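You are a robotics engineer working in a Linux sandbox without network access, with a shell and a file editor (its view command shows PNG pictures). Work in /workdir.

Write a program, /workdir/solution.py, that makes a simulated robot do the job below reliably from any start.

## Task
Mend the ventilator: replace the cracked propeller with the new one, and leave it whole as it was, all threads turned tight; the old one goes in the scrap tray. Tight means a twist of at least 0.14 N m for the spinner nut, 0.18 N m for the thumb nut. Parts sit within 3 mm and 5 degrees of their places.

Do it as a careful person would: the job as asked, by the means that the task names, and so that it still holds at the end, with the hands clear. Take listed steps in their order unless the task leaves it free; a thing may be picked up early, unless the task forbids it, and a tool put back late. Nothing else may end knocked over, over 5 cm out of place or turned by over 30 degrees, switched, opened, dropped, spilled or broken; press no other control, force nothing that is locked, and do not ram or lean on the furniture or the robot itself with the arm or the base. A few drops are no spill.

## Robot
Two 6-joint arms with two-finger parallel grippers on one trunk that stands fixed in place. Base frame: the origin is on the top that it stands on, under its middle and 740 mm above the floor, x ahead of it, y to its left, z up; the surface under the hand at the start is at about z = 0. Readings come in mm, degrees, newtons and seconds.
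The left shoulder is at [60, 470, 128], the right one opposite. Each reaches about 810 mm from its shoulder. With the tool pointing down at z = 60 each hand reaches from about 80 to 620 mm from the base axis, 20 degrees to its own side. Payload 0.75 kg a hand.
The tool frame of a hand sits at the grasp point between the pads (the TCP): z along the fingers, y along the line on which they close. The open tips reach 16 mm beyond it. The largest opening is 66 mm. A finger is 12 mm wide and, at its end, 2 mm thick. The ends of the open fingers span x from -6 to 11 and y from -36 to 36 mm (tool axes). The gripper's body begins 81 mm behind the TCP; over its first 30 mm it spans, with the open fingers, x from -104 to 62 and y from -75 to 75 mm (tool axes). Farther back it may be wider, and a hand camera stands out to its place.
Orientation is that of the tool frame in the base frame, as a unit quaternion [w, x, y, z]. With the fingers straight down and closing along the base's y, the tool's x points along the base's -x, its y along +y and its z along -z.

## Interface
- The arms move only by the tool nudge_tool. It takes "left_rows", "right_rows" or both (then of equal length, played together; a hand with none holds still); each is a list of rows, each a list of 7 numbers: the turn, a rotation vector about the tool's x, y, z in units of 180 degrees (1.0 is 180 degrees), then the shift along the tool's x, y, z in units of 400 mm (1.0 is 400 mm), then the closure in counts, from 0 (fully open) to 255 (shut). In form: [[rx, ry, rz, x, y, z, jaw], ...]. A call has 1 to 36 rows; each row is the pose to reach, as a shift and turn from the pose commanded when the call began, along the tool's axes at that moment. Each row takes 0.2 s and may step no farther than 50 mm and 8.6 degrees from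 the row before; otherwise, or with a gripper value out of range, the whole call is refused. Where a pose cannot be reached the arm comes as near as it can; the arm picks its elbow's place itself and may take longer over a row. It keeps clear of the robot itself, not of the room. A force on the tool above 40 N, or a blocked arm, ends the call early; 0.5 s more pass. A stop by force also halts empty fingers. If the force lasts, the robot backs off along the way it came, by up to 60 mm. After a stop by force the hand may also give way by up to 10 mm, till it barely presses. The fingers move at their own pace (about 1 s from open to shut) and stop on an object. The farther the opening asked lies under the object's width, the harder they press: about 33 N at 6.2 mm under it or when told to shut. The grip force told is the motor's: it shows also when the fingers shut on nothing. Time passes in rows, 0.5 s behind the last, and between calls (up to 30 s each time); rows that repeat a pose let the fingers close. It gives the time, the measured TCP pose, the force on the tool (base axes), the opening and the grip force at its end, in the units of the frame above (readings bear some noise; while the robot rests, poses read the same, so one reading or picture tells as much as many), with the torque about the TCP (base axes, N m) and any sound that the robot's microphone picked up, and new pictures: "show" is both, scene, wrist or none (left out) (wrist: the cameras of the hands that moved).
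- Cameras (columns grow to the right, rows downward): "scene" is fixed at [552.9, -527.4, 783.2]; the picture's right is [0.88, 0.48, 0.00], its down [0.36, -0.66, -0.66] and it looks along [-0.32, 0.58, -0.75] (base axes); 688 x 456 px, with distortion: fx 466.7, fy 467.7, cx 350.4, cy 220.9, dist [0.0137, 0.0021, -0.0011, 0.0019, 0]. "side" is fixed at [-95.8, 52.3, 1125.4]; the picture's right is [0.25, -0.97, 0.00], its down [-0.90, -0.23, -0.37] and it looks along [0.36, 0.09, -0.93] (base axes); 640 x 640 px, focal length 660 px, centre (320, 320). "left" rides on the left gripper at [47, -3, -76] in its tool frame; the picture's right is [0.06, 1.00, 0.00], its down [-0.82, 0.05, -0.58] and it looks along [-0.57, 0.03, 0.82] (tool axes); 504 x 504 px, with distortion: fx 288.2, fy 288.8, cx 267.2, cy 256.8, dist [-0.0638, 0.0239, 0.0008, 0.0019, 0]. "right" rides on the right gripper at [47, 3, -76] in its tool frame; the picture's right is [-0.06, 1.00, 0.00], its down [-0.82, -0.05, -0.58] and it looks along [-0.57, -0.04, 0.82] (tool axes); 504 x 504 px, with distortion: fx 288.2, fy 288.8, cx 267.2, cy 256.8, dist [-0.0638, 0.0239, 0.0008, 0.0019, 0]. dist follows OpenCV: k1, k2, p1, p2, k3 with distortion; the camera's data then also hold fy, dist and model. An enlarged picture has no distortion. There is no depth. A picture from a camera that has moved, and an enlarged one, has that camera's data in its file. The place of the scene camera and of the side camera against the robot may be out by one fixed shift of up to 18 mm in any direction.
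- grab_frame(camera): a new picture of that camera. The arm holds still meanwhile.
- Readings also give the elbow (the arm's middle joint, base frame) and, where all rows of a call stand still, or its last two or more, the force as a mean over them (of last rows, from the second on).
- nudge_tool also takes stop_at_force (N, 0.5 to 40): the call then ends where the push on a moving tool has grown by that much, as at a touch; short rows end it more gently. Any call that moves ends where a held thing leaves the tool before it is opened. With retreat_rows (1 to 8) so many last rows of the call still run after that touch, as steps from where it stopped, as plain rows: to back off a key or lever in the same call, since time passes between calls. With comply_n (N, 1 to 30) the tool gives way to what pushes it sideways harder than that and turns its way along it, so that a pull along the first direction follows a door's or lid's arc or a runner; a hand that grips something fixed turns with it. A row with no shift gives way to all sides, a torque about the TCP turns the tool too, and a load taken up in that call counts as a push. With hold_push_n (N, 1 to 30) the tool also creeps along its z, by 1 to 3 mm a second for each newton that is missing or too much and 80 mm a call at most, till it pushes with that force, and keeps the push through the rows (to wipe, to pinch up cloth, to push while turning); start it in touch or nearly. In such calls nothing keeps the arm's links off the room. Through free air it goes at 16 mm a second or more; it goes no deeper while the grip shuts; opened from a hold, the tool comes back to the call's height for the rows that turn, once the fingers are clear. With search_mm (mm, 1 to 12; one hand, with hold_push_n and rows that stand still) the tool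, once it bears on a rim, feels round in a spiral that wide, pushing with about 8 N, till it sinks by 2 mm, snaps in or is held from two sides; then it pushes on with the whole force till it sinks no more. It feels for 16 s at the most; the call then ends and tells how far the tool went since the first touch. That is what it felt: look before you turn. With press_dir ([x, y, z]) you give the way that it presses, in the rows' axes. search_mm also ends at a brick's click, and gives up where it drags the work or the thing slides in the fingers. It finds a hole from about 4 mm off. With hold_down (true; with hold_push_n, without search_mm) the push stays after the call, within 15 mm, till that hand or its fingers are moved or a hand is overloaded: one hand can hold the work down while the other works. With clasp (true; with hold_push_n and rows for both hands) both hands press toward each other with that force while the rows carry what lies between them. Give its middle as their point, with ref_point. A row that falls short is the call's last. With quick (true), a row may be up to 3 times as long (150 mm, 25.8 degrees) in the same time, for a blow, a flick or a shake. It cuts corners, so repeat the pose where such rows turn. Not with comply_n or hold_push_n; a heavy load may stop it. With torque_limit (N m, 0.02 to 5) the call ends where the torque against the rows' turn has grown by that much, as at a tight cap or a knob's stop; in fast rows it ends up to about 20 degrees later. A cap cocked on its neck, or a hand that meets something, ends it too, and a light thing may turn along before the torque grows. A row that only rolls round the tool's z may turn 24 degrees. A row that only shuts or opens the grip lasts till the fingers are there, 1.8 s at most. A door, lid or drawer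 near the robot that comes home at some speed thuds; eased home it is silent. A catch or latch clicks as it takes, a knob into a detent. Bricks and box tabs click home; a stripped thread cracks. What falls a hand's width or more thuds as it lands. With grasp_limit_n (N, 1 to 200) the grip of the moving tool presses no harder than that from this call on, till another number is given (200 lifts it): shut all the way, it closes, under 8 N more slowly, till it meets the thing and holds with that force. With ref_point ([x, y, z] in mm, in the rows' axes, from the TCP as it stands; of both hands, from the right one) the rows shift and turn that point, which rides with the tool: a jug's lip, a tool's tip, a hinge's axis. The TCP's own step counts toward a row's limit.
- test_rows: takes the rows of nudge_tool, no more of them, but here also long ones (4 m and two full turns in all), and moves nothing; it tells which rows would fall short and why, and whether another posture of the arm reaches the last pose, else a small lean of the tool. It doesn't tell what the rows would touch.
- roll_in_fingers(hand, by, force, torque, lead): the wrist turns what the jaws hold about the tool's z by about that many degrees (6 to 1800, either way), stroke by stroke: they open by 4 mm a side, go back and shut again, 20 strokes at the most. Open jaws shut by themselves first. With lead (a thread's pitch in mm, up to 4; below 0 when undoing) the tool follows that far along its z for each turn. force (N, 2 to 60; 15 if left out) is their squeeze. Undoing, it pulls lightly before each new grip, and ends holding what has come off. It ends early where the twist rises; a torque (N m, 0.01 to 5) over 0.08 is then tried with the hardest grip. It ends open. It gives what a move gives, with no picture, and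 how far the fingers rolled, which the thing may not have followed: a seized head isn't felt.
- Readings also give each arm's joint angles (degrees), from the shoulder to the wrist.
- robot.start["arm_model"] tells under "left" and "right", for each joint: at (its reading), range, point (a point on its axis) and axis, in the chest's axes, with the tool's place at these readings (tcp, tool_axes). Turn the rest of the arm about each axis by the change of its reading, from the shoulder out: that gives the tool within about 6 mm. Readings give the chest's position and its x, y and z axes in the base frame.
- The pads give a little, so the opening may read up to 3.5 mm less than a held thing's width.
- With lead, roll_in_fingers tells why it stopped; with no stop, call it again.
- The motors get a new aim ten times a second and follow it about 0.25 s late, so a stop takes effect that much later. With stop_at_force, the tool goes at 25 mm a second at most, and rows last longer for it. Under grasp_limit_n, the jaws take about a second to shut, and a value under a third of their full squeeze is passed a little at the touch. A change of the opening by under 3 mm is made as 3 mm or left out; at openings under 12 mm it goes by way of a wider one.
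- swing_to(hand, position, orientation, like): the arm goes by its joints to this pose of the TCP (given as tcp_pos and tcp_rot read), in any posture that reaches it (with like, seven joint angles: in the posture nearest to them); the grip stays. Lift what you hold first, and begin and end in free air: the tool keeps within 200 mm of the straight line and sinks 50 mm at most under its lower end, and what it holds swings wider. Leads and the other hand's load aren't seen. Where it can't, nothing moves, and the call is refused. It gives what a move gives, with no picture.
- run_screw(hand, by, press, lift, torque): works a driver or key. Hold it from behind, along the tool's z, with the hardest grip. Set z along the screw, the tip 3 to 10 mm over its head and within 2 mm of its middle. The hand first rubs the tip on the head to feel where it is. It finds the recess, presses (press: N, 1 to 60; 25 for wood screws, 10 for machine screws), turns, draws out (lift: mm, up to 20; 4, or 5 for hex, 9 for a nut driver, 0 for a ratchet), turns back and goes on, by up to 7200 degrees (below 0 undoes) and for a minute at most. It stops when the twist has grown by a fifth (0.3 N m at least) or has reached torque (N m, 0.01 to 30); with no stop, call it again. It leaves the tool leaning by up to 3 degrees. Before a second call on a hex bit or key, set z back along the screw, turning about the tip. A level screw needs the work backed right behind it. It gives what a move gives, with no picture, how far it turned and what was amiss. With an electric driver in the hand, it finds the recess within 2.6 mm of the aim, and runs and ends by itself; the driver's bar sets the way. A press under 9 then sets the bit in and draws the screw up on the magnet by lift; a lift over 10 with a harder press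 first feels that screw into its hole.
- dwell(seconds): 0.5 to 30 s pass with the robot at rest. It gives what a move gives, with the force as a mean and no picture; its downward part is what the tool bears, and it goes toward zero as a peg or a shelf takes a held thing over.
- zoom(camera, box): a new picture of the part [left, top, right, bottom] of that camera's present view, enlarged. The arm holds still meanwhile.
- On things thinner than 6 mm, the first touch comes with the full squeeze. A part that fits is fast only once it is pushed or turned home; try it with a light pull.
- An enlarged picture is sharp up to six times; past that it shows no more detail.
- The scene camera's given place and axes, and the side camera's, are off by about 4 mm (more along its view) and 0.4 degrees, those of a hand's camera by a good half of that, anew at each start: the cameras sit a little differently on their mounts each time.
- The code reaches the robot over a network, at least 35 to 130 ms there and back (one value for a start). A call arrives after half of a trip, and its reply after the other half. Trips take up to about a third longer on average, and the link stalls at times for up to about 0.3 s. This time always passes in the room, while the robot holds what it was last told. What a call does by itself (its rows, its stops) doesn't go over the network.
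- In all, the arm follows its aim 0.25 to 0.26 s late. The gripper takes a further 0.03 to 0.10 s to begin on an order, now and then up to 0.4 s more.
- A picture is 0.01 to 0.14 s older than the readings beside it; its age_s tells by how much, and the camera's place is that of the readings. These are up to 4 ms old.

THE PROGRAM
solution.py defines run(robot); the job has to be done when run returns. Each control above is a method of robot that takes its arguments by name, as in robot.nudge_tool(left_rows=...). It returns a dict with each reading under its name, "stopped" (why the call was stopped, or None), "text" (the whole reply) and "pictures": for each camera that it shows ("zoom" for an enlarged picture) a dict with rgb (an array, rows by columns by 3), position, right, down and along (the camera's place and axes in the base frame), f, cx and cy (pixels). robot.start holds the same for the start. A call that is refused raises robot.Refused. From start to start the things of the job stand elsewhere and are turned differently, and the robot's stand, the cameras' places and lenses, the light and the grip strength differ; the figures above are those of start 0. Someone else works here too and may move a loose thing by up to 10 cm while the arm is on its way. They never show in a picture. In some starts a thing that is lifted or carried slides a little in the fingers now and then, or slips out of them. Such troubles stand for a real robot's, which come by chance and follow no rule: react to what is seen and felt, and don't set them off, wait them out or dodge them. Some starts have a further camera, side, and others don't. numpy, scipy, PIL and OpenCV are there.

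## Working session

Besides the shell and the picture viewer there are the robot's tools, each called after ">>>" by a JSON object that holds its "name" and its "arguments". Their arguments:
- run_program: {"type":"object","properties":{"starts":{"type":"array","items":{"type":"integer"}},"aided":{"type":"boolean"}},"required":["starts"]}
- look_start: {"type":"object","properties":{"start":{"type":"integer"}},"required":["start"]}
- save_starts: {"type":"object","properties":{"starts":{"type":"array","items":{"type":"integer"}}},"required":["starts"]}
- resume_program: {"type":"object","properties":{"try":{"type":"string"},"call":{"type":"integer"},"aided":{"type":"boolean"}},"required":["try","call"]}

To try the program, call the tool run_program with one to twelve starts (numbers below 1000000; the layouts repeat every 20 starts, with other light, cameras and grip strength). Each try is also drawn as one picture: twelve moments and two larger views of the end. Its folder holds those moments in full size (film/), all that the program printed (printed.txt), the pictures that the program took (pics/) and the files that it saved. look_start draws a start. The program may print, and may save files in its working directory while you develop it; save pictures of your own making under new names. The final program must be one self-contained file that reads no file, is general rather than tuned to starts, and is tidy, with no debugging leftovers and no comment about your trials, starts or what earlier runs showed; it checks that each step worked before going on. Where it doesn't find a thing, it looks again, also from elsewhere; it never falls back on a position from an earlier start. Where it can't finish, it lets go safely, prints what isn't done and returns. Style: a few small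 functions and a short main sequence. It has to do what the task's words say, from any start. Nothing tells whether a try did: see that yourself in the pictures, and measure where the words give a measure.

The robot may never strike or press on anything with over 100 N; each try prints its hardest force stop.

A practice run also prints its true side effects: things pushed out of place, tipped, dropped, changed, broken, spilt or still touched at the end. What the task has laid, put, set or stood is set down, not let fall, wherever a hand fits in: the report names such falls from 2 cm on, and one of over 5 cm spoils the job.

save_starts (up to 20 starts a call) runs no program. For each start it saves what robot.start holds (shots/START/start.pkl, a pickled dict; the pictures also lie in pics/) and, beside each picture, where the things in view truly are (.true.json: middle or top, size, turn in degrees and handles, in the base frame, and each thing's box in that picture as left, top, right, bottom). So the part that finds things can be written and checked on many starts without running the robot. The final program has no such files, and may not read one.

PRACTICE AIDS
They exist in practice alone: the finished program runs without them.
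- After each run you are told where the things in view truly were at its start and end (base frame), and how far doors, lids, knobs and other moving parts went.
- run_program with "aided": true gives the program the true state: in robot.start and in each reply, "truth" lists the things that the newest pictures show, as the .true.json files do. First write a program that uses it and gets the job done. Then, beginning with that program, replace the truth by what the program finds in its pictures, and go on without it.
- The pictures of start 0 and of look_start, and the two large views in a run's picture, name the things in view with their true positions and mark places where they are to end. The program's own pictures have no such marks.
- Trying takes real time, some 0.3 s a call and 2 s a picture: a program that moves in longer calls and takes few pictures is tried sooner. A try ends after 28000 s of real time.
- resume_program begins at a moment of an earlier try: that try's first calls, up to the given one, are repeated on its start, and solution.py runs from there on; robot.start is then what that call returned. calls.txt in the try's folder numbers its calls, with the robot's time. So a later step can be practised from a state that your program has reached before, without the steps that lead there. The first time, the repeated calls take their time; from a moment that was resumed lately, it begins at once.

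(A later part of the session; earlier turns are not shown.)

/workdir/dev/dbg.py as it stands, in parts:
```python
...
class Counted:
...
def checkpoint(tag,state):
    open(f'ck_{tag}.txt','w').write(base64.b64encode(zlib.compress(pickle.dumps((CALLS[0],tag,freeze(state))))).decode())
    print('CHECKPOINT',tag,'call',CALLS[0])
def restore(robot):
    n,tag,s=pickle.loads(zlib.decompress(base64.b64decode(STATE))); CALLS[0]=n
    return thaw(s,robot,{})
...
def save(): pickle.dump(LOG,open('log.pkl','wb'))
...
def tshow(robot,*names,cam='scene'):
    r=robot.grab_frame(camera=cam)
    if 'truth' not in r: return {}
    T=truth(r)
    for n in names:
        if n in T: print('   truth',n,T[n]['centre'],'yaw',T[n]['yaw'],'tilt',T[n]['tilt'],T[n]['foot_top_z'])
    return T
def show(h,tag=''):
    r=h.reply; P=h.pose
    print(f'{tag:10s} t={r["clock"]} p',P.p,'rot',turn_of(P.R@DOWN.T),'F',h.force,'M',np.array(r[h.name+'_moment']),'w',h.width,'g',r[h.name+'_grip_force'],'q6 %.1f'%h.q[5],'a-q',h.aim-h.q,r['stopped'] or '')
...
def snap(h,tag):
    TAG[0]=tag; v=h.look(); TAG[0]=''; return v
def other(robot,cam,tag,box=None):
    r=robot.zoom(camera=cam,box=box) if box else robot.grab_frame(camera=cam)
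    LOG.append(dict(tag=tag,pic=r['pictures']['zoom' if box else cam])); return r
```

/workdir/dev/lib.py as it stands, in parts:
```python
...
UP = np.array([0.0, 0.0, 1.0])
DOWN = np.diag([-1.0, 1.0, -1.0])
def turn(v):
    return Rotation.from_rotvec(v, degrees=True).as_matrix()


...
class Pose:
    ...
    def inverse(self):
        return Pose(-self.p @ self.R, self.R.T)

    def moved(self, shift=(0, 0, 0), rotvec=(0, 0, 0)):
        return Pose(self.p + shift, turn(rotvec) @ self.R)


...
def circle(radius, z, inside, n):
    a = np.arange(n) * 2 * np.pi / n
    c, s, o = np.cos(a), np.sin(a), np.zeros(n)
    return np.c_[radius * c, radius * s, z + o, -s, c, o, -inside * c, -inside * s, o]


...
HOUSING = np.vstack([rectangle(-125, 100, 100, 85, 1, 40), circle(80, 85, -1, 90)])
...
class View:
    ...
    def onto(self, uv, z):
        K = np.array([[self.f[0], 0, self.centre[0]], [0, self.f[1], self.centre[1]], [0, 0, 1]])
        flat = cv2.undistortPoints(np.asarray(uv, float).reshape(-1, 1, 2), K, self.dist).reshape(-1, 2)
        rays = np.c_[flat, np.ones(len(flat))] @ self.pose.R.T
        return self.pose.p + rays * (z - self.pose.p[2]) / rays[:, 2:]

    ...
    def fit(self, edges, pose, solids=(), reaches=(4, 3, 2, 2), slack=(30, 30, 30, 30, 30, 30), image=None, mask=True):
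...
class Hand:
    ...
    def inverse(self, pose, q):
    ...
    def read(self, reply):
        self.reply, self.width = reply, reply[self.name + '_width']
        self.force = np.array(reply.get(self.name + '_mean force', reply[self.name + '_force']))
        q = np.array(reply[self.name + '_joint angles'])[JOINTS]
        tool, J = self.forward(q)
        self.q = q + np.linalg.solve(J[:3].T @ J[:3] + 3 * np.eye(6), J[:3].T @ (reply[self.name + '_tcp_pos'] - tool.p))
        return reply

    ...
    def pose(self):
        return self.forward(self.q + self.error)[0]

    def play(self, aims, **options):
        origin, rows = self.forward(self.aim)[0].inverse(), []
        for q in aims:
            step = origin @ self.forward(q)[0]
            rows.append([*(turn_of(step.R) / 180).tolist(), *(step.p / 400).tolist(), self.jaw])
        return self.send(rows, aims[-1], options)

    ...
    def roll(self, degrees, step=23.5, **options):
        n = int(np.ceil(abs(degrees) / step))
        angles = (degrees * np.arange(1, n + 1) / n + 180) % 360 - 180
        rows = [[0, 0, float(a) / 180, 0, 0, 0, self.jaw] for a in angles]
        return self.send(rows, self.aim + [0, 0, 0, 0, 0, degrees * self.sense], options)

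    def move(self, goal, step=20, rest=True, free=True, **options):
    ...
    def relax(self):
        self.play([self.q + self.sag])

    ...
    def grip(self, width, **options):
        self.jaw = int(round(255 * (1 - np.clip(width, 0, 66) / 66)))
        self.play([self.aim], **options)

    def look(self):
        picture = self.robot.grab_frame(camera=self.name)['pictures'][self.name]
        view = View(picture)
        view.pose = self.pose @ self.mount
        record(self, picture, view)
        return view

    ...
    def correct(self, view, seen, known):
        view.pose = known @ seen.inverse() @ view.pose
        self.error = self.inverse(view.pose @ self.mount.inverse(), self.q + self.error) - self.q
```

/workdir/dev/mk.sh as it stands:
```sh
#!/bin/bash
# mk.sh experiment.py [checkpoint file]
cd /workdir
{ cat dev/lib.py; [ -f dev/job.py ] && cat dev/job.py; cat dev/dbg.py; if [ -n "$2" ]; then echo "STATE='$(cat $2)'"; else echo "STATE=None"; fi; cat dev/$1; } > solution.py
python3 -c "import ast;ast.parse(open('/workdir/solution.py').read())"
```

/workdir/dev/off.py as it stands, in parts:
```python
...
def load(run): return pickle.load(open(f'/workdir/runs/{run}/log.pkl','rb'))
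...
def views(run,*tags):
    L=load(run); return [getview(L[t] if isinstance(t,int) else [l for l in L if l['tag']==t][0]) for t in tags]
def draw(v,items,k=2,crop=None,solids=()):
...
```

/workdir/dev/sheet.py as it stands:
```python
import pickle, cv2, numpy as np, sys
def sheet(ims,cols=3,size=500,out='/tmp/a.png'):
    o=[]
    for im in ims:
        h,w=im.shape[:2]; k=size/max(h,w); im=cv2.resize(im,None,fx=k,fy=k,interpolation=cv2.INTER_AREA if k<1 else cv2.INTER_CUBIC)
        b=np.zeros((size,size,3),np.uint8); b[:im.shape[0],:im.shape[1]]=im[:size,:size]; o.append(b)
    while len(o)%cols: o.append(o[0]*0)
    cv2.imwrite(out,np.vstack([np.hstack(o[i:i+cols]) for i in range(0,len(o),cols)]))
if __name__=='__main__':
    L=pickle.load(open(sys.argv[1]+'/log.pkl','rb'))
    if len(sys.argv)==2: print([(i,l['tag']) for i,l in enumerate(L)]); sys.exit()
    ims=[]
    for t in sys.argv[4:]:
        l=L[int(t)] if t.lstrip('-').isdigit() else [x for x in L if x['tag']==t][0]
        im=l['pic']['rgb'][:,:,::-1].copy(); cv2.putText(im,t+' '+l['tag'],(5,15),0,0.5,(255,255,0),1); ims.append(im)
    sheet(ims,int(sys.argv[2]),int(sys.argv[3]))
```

View /tmp/a.png

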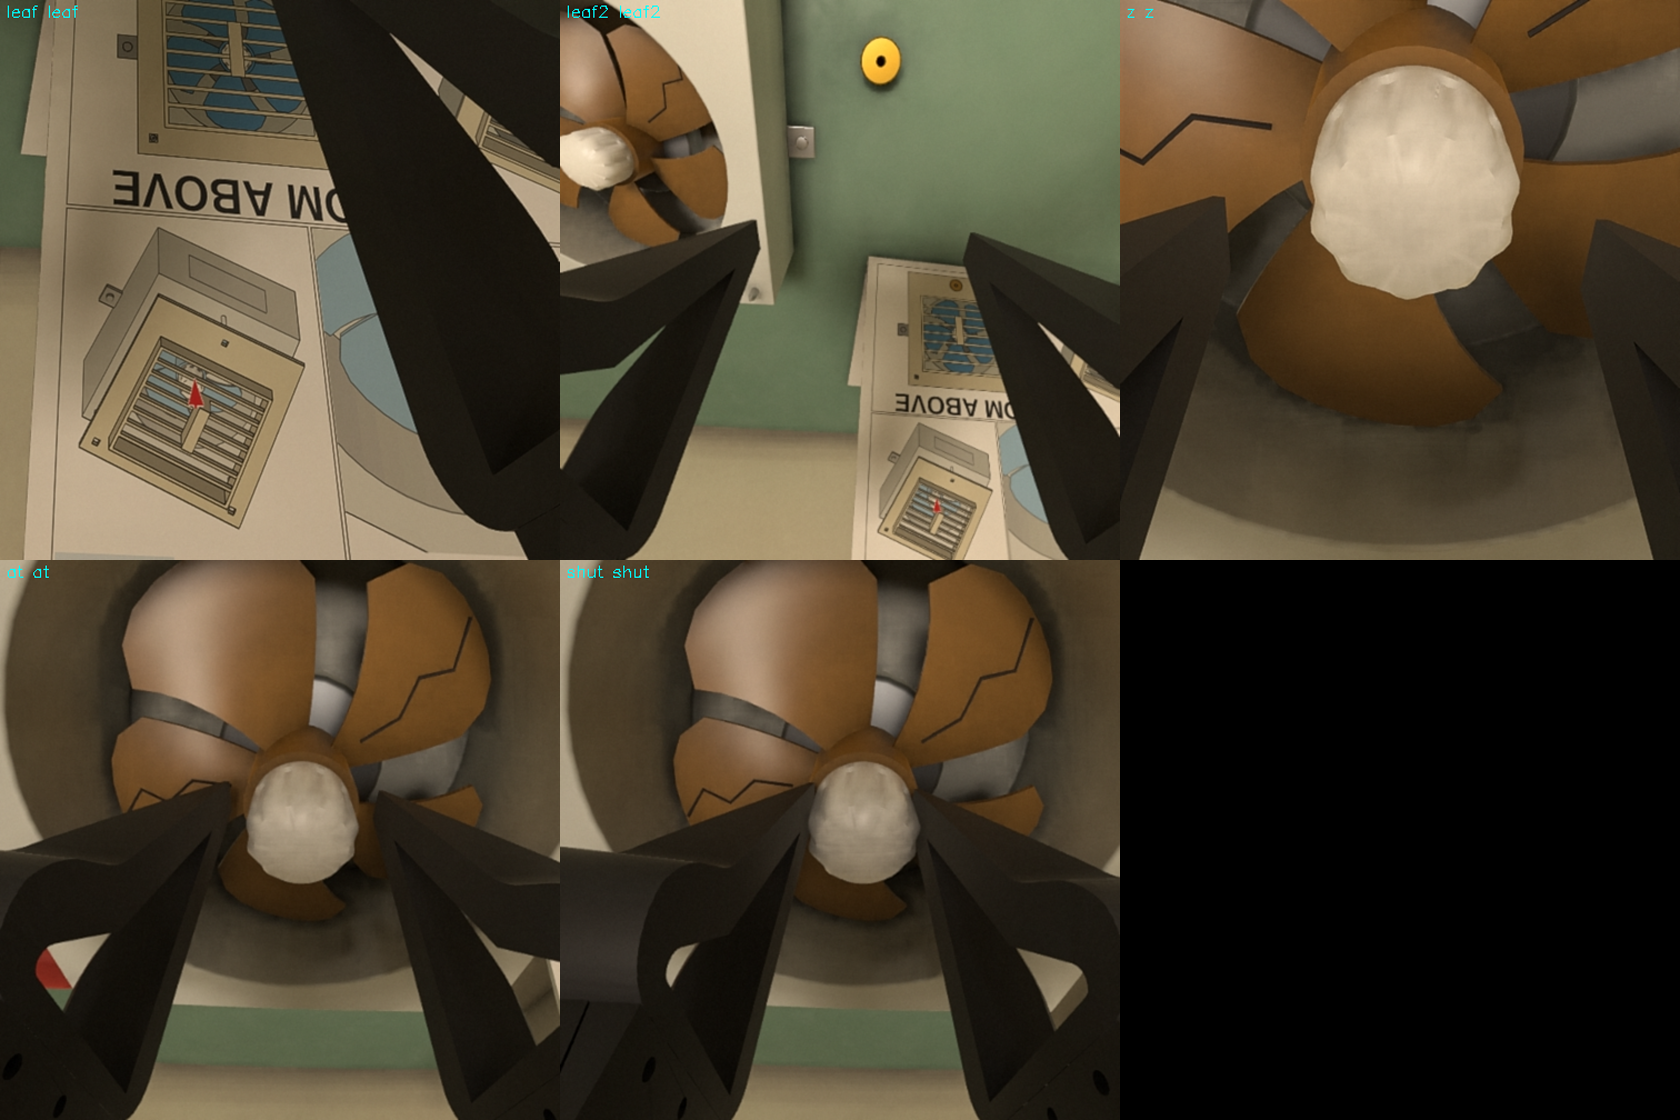

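```bash
cd /workdir; cat > dev/e12.py <<'EOF'
def run(robot):
    robot=Counted(robot)
    try: go(robot)
    finally: save()
def go(robot):
    S=restore(robot); L,R,V=S['L'],S['R'],S['V']
    def locate():
        view=L.look()
        s=view.fit(HOUSING,V,(),(10,6,3,2,2))
        p0=L.pose.p; L.correct(view,s,V); print('  locate',s.hits,round(s.share,2),'err',L.error,'jump',L.pose.p-p0)
    for k in range(14):
        L.grip(41); L.roll((-165-L.aim[5])*L.sense); L.grip(0)
        L.roll(-330); show(L,'rolled'); tshow(robot,'spinner nut',cam='left')
        z=L.pose.p[2]; a=L.aim.copy()
        L.move(L.pose.moved([0,0,5]),rest=False,free=False); L.play([L.aim]); show(L,'pull')
        if L.pose.p[2]-z>3.5 and L.force[2]>-10: break
        L.play([a])
    snap(L,'off')
    L.move(L.pose.moved([0,0,40])); show(L,'lift'); snap(L,'lift'); tshow(robot,'spinner nut',cam='left')
    L.move(Pose(V([0,170,140]),DOWN)); show(L)
    L.move(Pose(V([10,175,35]),DOWN)); show(L); snap(L,'overpark'); tshow(robot,'spinner nut',cam='left')
    L.move(Pose(V([10,175,14]),DOWN),step=5,free=False,rest=False); L.play([L.aim]); show(L,'press'); tshow(robot,'spinner nut',cam='left')
    L.relax(); L.grip(50); snap(L,'parked')
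    L.move(Pose(V([10,175,70]),DOWN)); snap(L,'parked70'); L.grip(66)
    L.move(Pose(V([0,175,150]),DOWN)); snap(L,'parked150')
    L.move(Pose(V([-30,0,150]),DOWN)); TAG[0]='s1'; locate()
    L.move(Pose(V([0,0,115]),DOWN)); TAG[0]='s2'; locate(); other(robot,'left','z',[170,130,370,330])
    L.move(Pose(V([-80,0,130]),DOWN)); TAG[0]='s3'; locate(); other(robot,'left','z2',[170,230,370,430])
    L.move(Pose(V([0,100,150]),turn(-90*UP)@DOWN)); TAG[0]='s4'; locate()
    L.move(Pose(V([-30,200,200]),turn(-70*UP)@DOWN)); TAG[0]='s5'; locate()
    checkpoint('bare',S)
    R.move(Pose([150,-102,170],DOWN)); snap(R,'p1')
    R.move(Pose([170,-102,100],DOWN)); snap(R,'p2')
    R.move(Pose([184,-102,60],DOWN)); snap(R,'p3')
    R.move(Pose([184,-180,70],turn(90*UP)@DOWN)); snap(R,'p4')
    R.move(Pose([100,-180,50],turn(45*UP)@DOWN)); snap(R,'p5')
    R.move(Pose([380,-150,170],DOWN)); snap(R,'t1')
    R.move(Pose([420,-150,90],DOWN)); snap(R,'t2')
EOF
dev/mk.sh e12.py runs/014_start0/ck_spinner.txt
```

```text
(no output)
```

>>> {"name": "resume_program", "arguments": {"try": "014_start0", "call": 131, "aided": true}}

```text
start 0: the program ran to its end; ended at 289 s after 100 calls; force stops 0; side effects: none; picture: runs/015_start0/film.png
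truly, at the start (base frame, mm): propeller middle [184.0, -102.0, 16.0], turned 41.0 degrees; louvre panel middle [307.0, 100.0, 105.0], turned -90.0 degrees; spinner nut middle [320.0, 100.0, 83.0], turned -90.0 degrees; thumb nut middle [213.0, 100.0, 100.0], turned -90.0 degrees; cracked propeller middle [321.0, 100.0, 54.0], turned -90.0 degrees; scrap tray top [420.0, -150.0, 4.0], turned -90.0 degrees; scrap tray middle [420.0, -150.0, 15.0], turned -90.0 degrees
truly, at the end (base frame, mm): propeller middle [184.0, -102.0, 16.0], turned 41.0 degrees; louvre panel middle [52.0, 201.0, 20.0], turned -90.0 degrees; spinner nut middle [328.0, 275.0, 13.0], turned -51.0 degrees; thumb nut middle [263.0, 268.0, 10.0], turned -70.0 degrees; cracked propeller middle [321.0, 100.0, 54.0], turned -90.0 degrees; scrap tray top [420.0, -150.0, 4.0], turned -90.0 degrees; scrap tray middle [420.0, -150.0, 15.0], turned -90.0 degrees; fan leaflet middle [528.0, 476.0, 133.0], turned -94.0 degrees
0.12  0.4 ] 
   truth spinner nut [320.0, 100.0, 88.0] yaw 119.0 tilt 0 [76.0, 101.0]
pull       t=211.2 p [320.22  99.8   94.53] rot [  0.22   0.09 109.79] F [ -0.26  -0.8  -15.82] M [-0.21  0.06 -0.01] w 29.1 g 32.8 q6 164.8 a-q [-0.11 -1.48 -0.78 -0.07  0.44 -0.08] 
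rolled     t=221.2 p [321.24  98.3   93.9 ] rot [ -0.51   0.45 109.14] F [ 2.3 -2.9  5.4] M [ 0.25  0.15 -0.05] w 28.9 g 32.8 q6 164.1 a-q [ 0.02  0.06  0.15 -0.16  0.22  0.9 ] 
   truth spinner nut [320.0, 100.0, 90.0] yaw 91.0 tilt 0 [77.0, 102.0]
pull       t=222.8 p [321.15  98.29  94.2 ] rot [ -0.45   0.43 109.44] F [ -1.49  -0.5  -24.85] M [-0.39 -0.29  0.09] w 28.9 g 32.7 q6 164.4 a-q [-0.08 -1.48 -1.15 -0.06  1.07 -0.17] 
rolled     t=232.6 p [320.7   99.97  92.95] rot [ -0.11   0.08 109.37] F [-2.   3.3  2.1] M [-0.08 -0.09  0.05] w 30.7 g 33.0 q6 164.4 a-q [ 0.    0.05 -0.02  0.03 -0.02  0.6 ] 
   truth spinner nut [320.0, 100.0, 90.0] yaw 60.0 tilt 1 [78.0, 103.0]
pull       t=234.2 p [320.82 100.26  97.8 ] rot [  0.23  -0.16 109.73] F [-0.32  0.01 -4.33] M [-0.18 -0.09  0.  ] w 30.7 g 32.7 q6 164.8 a-q [-0.08 -1.39 -0.38  0.04 -0.08 -0.29] 
lift       t=235.9 p [321.77 100.17 134.44] rot [  0.35  -0.09 109.88] F [ 3.5 -5.2 -0.4] M [ 0.18  0.04 -0.04] w 30.7 g 32.9 q6 164.8 a-q [ 0.06 -0.49 -0.39 -0.14  0.49  0.1 ] 
   truth spinner nut [321.0, 100.0, 131.0] yaw 60.0 tilt 0 [119.0, 144.0]
           t=241.0 p [318.84 270.3  141.83] rot [-0.41  0.02 -0.07] F [-1.6  1.6 -2.9] M [-0.13 -0.12  0.02] w 30.7 g 32.8 q6 37.5 a-q [ 0.15  0.06 -0.48 -0.47  0.3   0.41] 
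           t=243.4 p [331.57 274.36  36.98] rot [-0.16 -0.04  0.14] F [-1.5  2.  -0.5] M [-0.02  0.05 -0.02] w 30.7 g 32.7 q6 36.0 a-q [ 0.24 -0.03 -0.03 -0.49 -0.01  0.39] 
   truth spinner nut [329.0, 274.0, 33.0] yaw -50.0 tilt 0 [21.0, 46.0]
press      t=245.9 p [330.51 274.13  17.06] rot [-0.19  0.02 -0.08] F [-3.21  4.73 20.88] M [-0.16  0.34 -0.01] w 30.7 g 33.2 q6 35.8 a-q [ 0.3   1.27  0.64 -0.76 -0.72  0.68] 
   truth spinner nut [328.0, 274.0, 14.0] yaw -50.0 tilt 0 [1.0, 26.0]
  locate 136 0.96 err [ 0.39  0.74 -1.28 -2.34  1.39 -0.36] jump [0.7  0.48 0.08]
  locate 91 0.92 err [ 0.48  0.77 -1.27 -2.31  1.39 -0.46] jump [-0.7  -0.4  -0.28]
  locate 151 0.93 err [ 0.48  0.5  -0.89 -2.42  1.15 -0.53] jump [-0.07  1.11  0.03]
  locate 164 0.91 err [ 0.7   0.71 -1.02 -2.63  1.35 -0.12] jump [-0.53 -0.5  -0.67]
  locate 180 1.0 err [ 0.76  0.8  -0.74 -2.55  0.9  -0.1 ] jump [ 0.1  -0.82 -1.86]
CHECKPOINT bare call 217
```

```bash
cd /workdir; cat runs/015_start0/printed.txt | cut -c1-200 | head -19;  python3 dev/sheet.py runs/015_start0 4 450 lift parked parked70 parked150 s1 s2 z s3 z2 s4 s5;  cp /tmp/a.png /tmp/b.png; python3 dev/sheet.py runs/015_start0 4 450 p1 p2 p3 p4 p5 t1 t2
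```

```text
rolled     t=163.7 p [320.48 100.23  91.63] rot [  0.29   0.18 109.22] F [-2.6  2.2  4. ] M [-0.14 -0.07 -0.03] w 30.7 g 33.2 q6 164.1 a-q [ 0.08 -0.16  0.05 -0.18 -0.17  0.9 ] 
   truth spinner nut [320.0, 100.0, 84.0] yaw -120.0 tilt 0 [71.0, 96.0]
pull       t=165.3 p [320.4  100.22  92.01] rot [  0.44   0.13 109.71] F [ -2.26   1.32 -23.93] M [-0.32 -0.16  0.12] w 30.7 g 32.7 q6 164.6 a-q [-0.08 -1.54 -1.04 -0.06  0.94 -0.37] 
rolled     t=175.1 p [320.69  98.86  91.99] rot [ -0.13   0.32 109.53] F [ 1.  -0.9  0.3] M [ 0.04  0.26 -0.02] w 30.2 g 32.8 q6 164.5 a-q [ 0.   -0.12  0.06 -0.17  0.16  0.5 ] 
   truth spinner nut [320.0, 100.0, 85.0] yaw -151.0 tilt 0 [72.0, 98.0]
pull       t=176.7 p [320.67  98.81  92.8 ] rot [ -0.04   0.3  109.93] F [ -1.13   1.61 -19.82] M [-0.11  0.04  0.04] w 30.0 g 33.0 q6 164.9 a-q [-0.07 -1.49 -1.04 -0.06  0.94 -0.27] 
rolled     t=186.5 p [320.95  99.39  93.02] rot [ -0.22   0.32 109.18] F [-0.9  0.5  5.9] M [ 0.13 -0.04  0.02] w 28.9 g 32.8 q6 164.1 a-q [ 0.06  0.04  0.02 -0.14  0.11  0.9 ] 
   truth spinner nut [320.0, 100.0, 86.0] yaw 180.0 tilt 0 [74.0, 99.0]
pull       t=188.1 p [320.88  99.43  93.25] rot [  0.08   0.02 109.56] F [ -3.     4.   -23.29] M [-0.27 -0.3   0.05] w 28.9 g 32.8 q6 164.6 a-q [-0.14 -1.66 -0.88  0.11  0.71 -0.38] 
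rolled     t=197.9 p [320.68  99.43  92.72] rot [  0.01   0.3  109.09] F [0.9 0.2 4.5] M [ 0.13  0.05 -0.01] w 30.7 g 32.8 q6 164.0 a-q [ 0.05 -0.07  0.13 -0.19 -0.08  1.  ] 
   truth spinner nut [320.0, 100.0, 87.0] yaw 149.0 tilt 0 [75.0, 100.0]
pull       t=199.5 p [320.51  99.78  93.9 ] rot [  0.25   0.17 109.37] F [ -2.34   2.28 -23.54] M [-0.22 -0.05  0.1 ] w 30.7 g 33.2 q6 164.3 a-q [-0.08 -1.49 -0.96 -0.02  0.71 -0.17] 
rolled     t=209.5 p [320.77  99.69  92.31] rot [ -0.13   0.19 109.62] F [-2.8  2.7  1.3] M [-0.06 -0.04 -0.05] w 30.2 g 32.9 q6 164.6 a-q [ 0.02 -0.01 -0.05 -0.06  0.12  0.4 ] 
   truth spinner nut [320.0, 100.0, 88.0] yaw 119.0 tilt 0 [76.0, 101.0]
pull       t=211.2 p [320.22  99.8   94.53] rot [  0.22   0.09 109.79] F [ -0.26  -0.8  -15.82] M [-0.21  0.06 -0.01] w 29.1 g 32.8 q6 164.8 a-q [-0.11 -1.48 -0.78 -0.07  0.44 -0.08] 
rolled     t=221.2 p [321.24  98.3   93.9 ] rot [ -0.51   0.45 109.14] F [ 2.3 -2.9  5.4] M [ 0.25  0.15 -0.05] w 28.9 g 32.8 q6 164.1 a-q [ 0.02  0.06  0.15 -0.16  0.22  0.9 ] 
   truth spinner nut [320.0, 100.0, 90.0] yaw 91.0 tilt 0 [77.0, 102.0]
pull       t=222.8 p [321.15  98.29  94.2 ] rot [ -0.45   0.43 109.44] F [ -1.49  -0.5  -24.85] M [-0.39 -0.29  0.09] w 28.9 g 32.7 q6 164.4 a-q [-0.08 -1.48 -1.15 -0.06  1.07 -0.17] 
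rolled     t=232.6 p [320.7   99.97  92.95] rot [ -0.11   0.08 109.37] F [-2.   3.3  2.1] M [-0.08 -0.09  0.05] w 30.7 g 33.0 q6 164.4 a-q [ 0.    0.05 -0.02  0.03 -0.02  0.6 ] 
```

View /tmp/b.png

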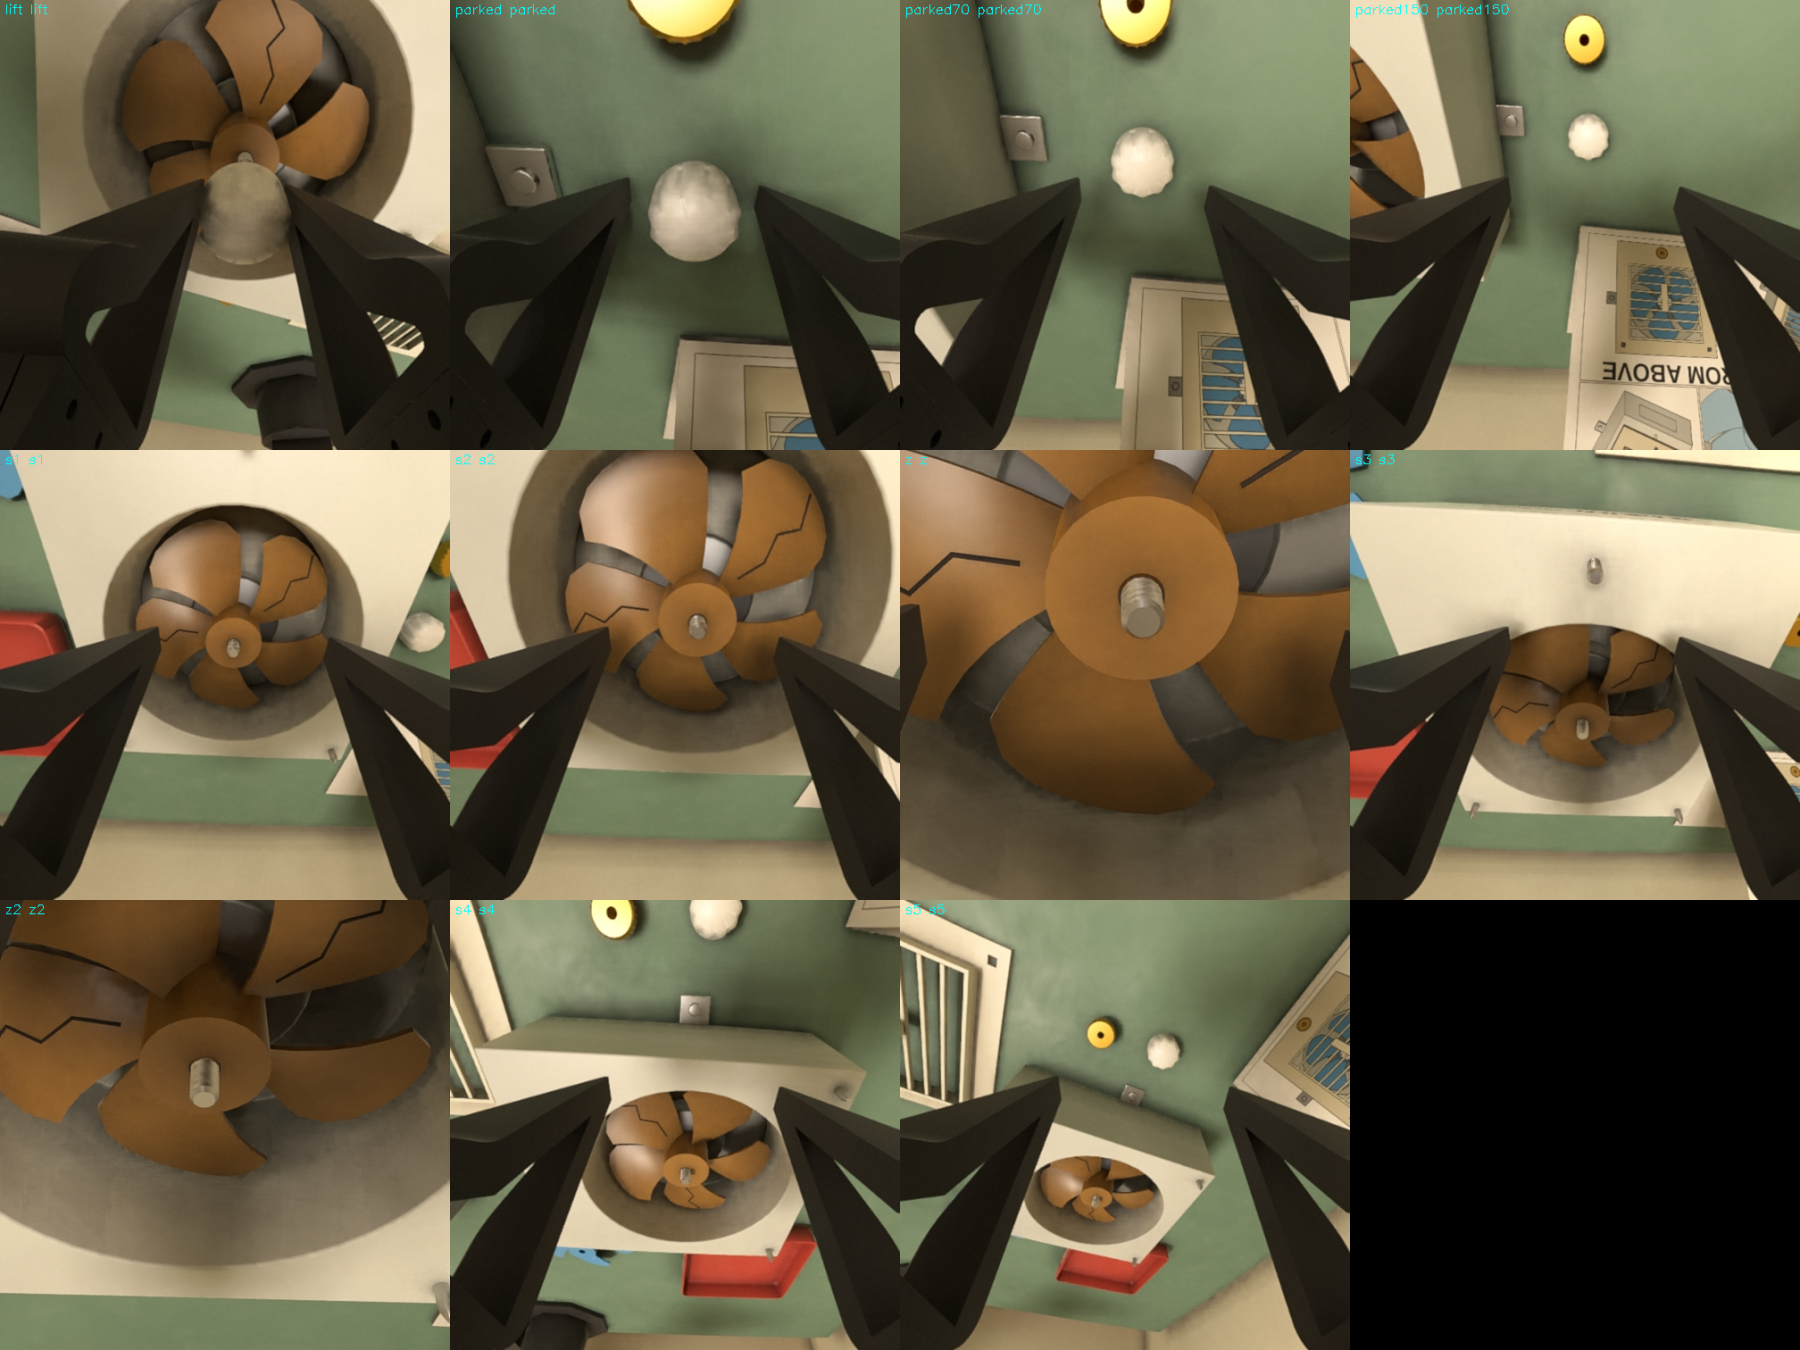

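View /tmp/a.png

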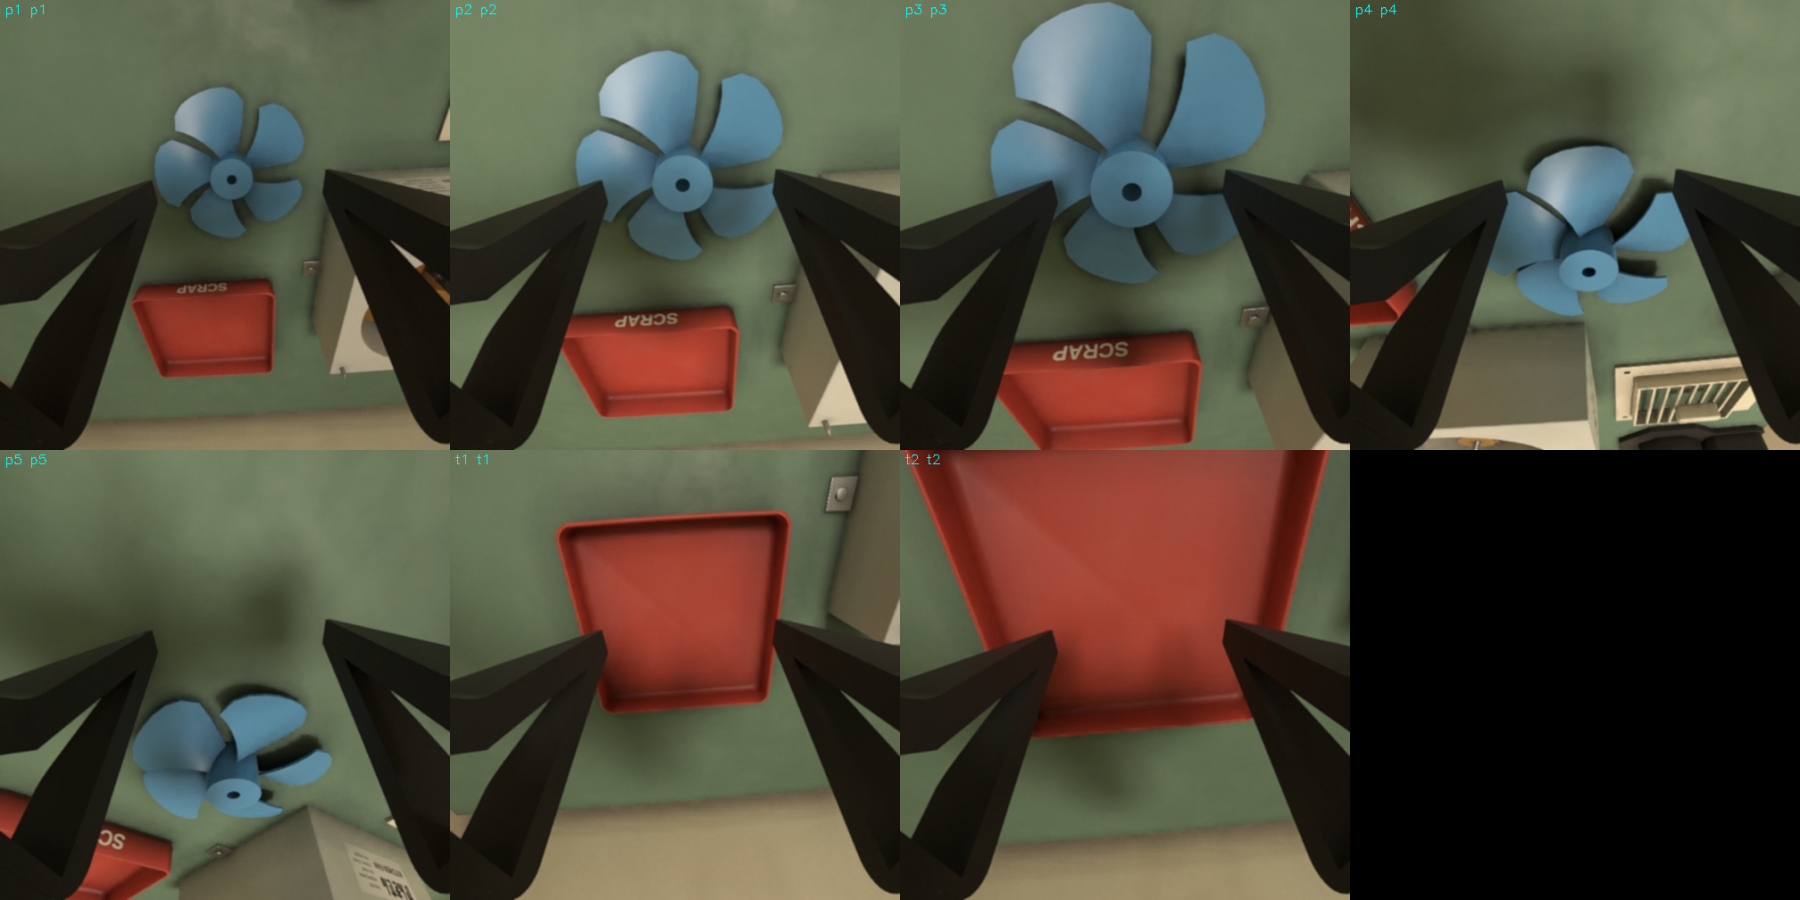

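```bash
cd /workdir; cat > /tmp/t.py <<'EOF'
exec(open('/workdir/dev/off.py').read())
V=Pose([320,100,0])
L=load('015_start0'); print([(i,l['tag']) for i,l in enumerate(L)])
vs=views('015_start0','s1','s2','z','s3','z2','s4')
for i,v in enumerate(vs):
    if v.tag.startswith('z'):
        raw=View([l for l in L if l['tag']==vs[i-1].tag][0]['pic']); v.pose=vs[i-1].pose@raw.pose.inverse()@v.pose
    else:
        s=v.fit(HOUSING,V,(),(10,6,3,2,2)); v.pose=V@s.inverse()@v.pose
hub=np.vstack([circle(18,70,1,40),circle(4.3,70,1,16)]); sh=np.vstack([circle(3.3,80,1,16),circle(4,79,1,16)])
sheet([draw(v,[(hub,V),(sh,V,(0,255,0))],k=2 if v.tag[0]=='z' else 5,crop=(V([0,0,70]),150 if v.tag[0]=='z' else 60)) for v in vs],3,600)
print([v.size for v in vs],[v.f for v in vs])
EOF
python3 /tmp/t.py
```

```text
[(0, 'off'), (1, 'lift'), (2, 'overpark'), (3, 'parked'), (4, 'parked70'), (5, 'parked150'), (6, 's1'), (7, 's2'), (8, 'z'), (9, 's3'), (10, 'z2'), (11, 's4'), (12, 's5'), (13, 'p1'), (14, 'p2'), (15, 'p3'), (16, 'p4'), (17, 'p5'), (18, 't1'), (19, 't2')]
[array([504, 504]), array([504, 504]), array([504, 504]), array([504, 504]), array([504, 504]), array([504, 504])] [array([288.2, 288.8]), array([288.2, 288.8]), array([712.7, 712.7]), array([288.2, 288.8]), array([708.1, 708.1]), array([288.2, 288.8])]
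```

View /tmp/a.png

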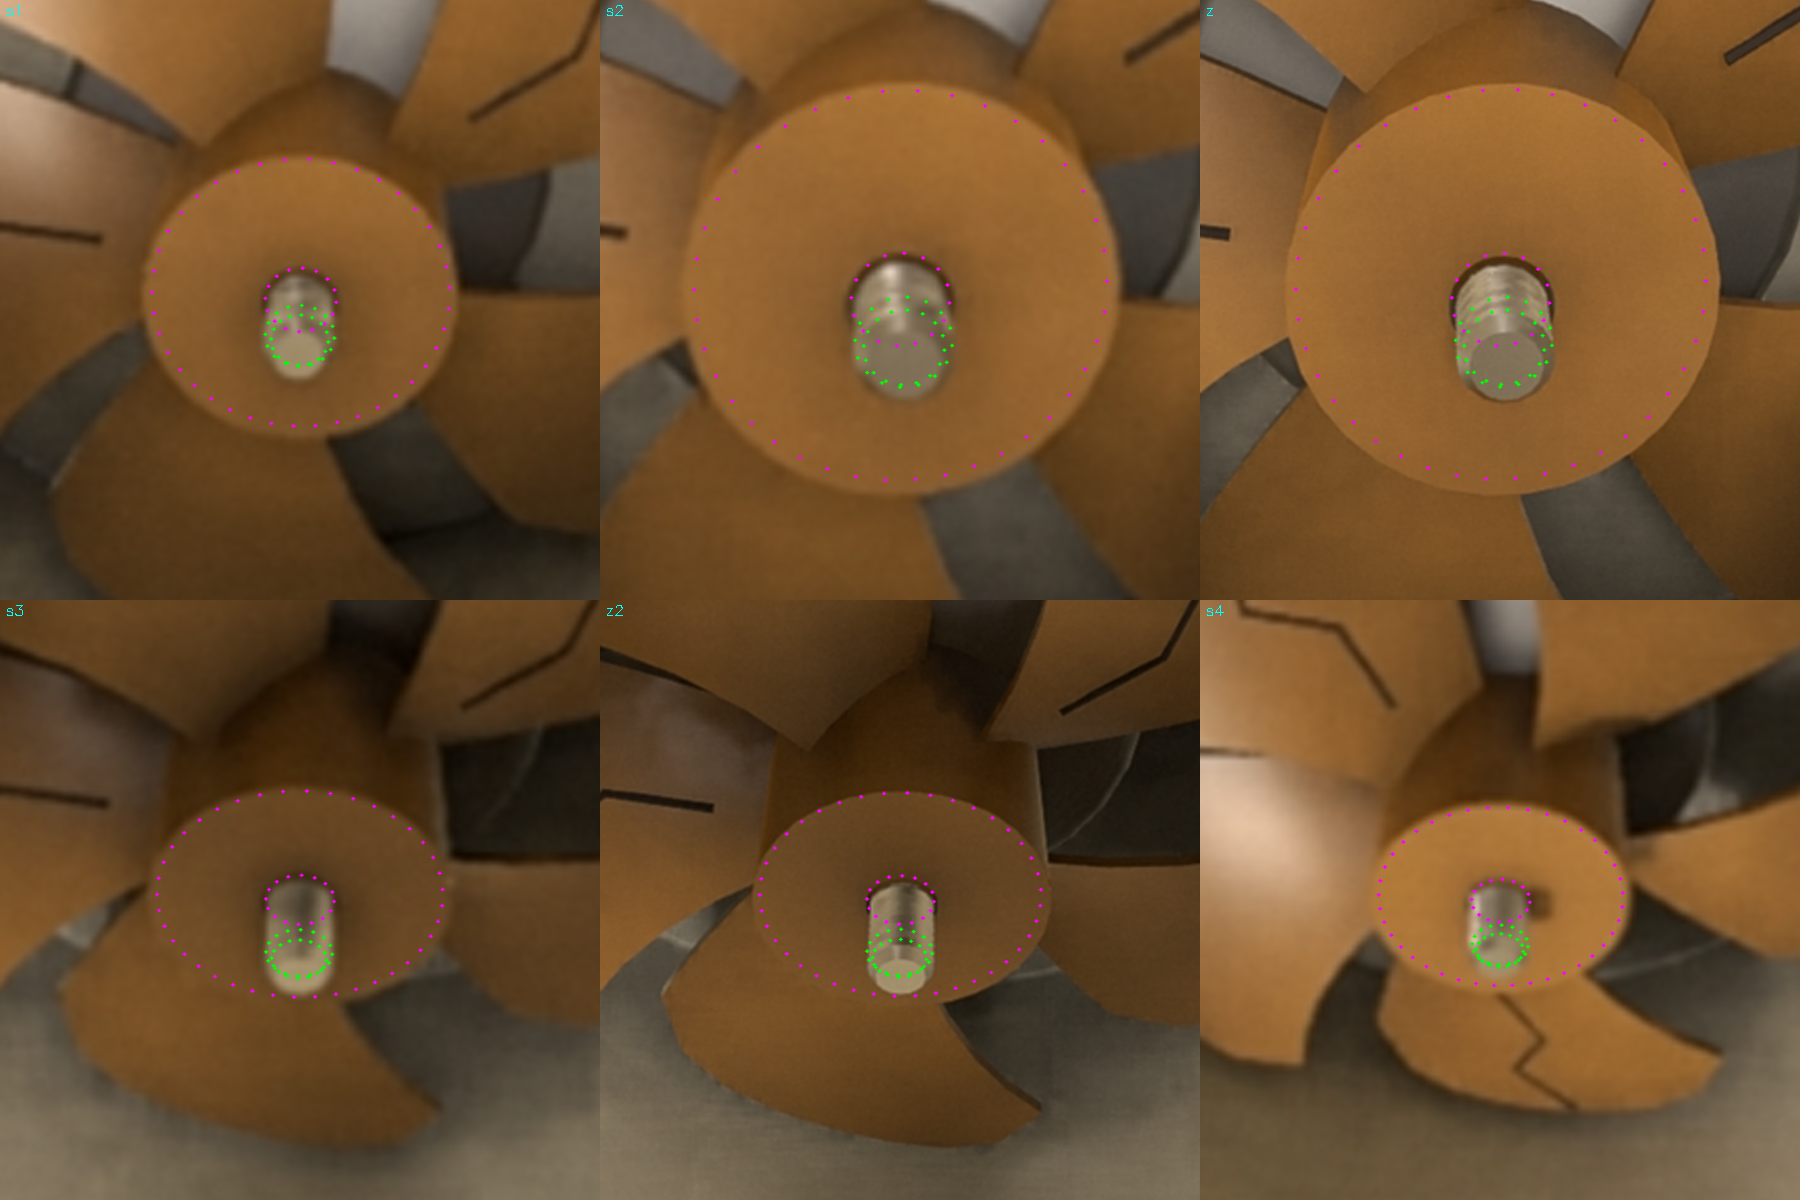

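```bash
cd /workdir; cat > /tmp/t.py <<'EOF'
exec(open('/workdir/dev/off.py').read())
vs=views('015_start0','p1','p2','p3','p4','p5')
def blue(v):
    f=cv2.GaussianBlur(v.rgb.astype(np.float32),(0,0),0.7); return 150*(f[...,2]-f[...,0])/(f.sum(2)/3+20)
P=Pose([184,-102,0]); ims=[]
hub=circle(19,32,1,40)
for v in vs[:3]:
    b=blue(v); m=(b>10).astype(np.uint8)
    # hole
    g=v.grey.copy(); inner=cv2.erode(m,np.ones((15,15))); g[inner==0]=255; g=cv2.GaussianBlur(g,(0,0),2); y,x=np.unravel_index(g.argmin(),g.shape)
    c=v.onto([x,y],32)[0]; print(c)
    cs=max(cv2.findContours(m,cv2.RETR_EXTERNAL,cv2.CHAIN_APPROX_NONE)[0],key=len)[:,0]
    w=v.onto(cs,12)-c
    im=np.full((600,600,3),255,np.uint8)
    for k in range(5):
        q=w@turn(72*k*UP).T
        for p in q: cv2.circle(im,(int(300+p[0]*4),int(300-p[1]*4)),1,[(255,0,0),(0,160,0),(0,0,255),(0,0,0),(200,0,200)][k],-1)
    for r in range(10,80,10): cv2.circle(im,(300,300),r*4,(200,200,200),1)
    ims.append(im)
ims+= [cv2.cvtColor(np.clip(128+blue(v),0,255).astype(np.uint8),cv2.COLOR_GRAY2BGR) for v in vs[2:]]
sheet(ims,3,600)
EOF
python3 /tmp/t.py
```

```text
[ 196.27 -109.53   32.  ]
[ 190.57 -107.4    32.  ]
[ 186.5 -105.5   32. ]
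```

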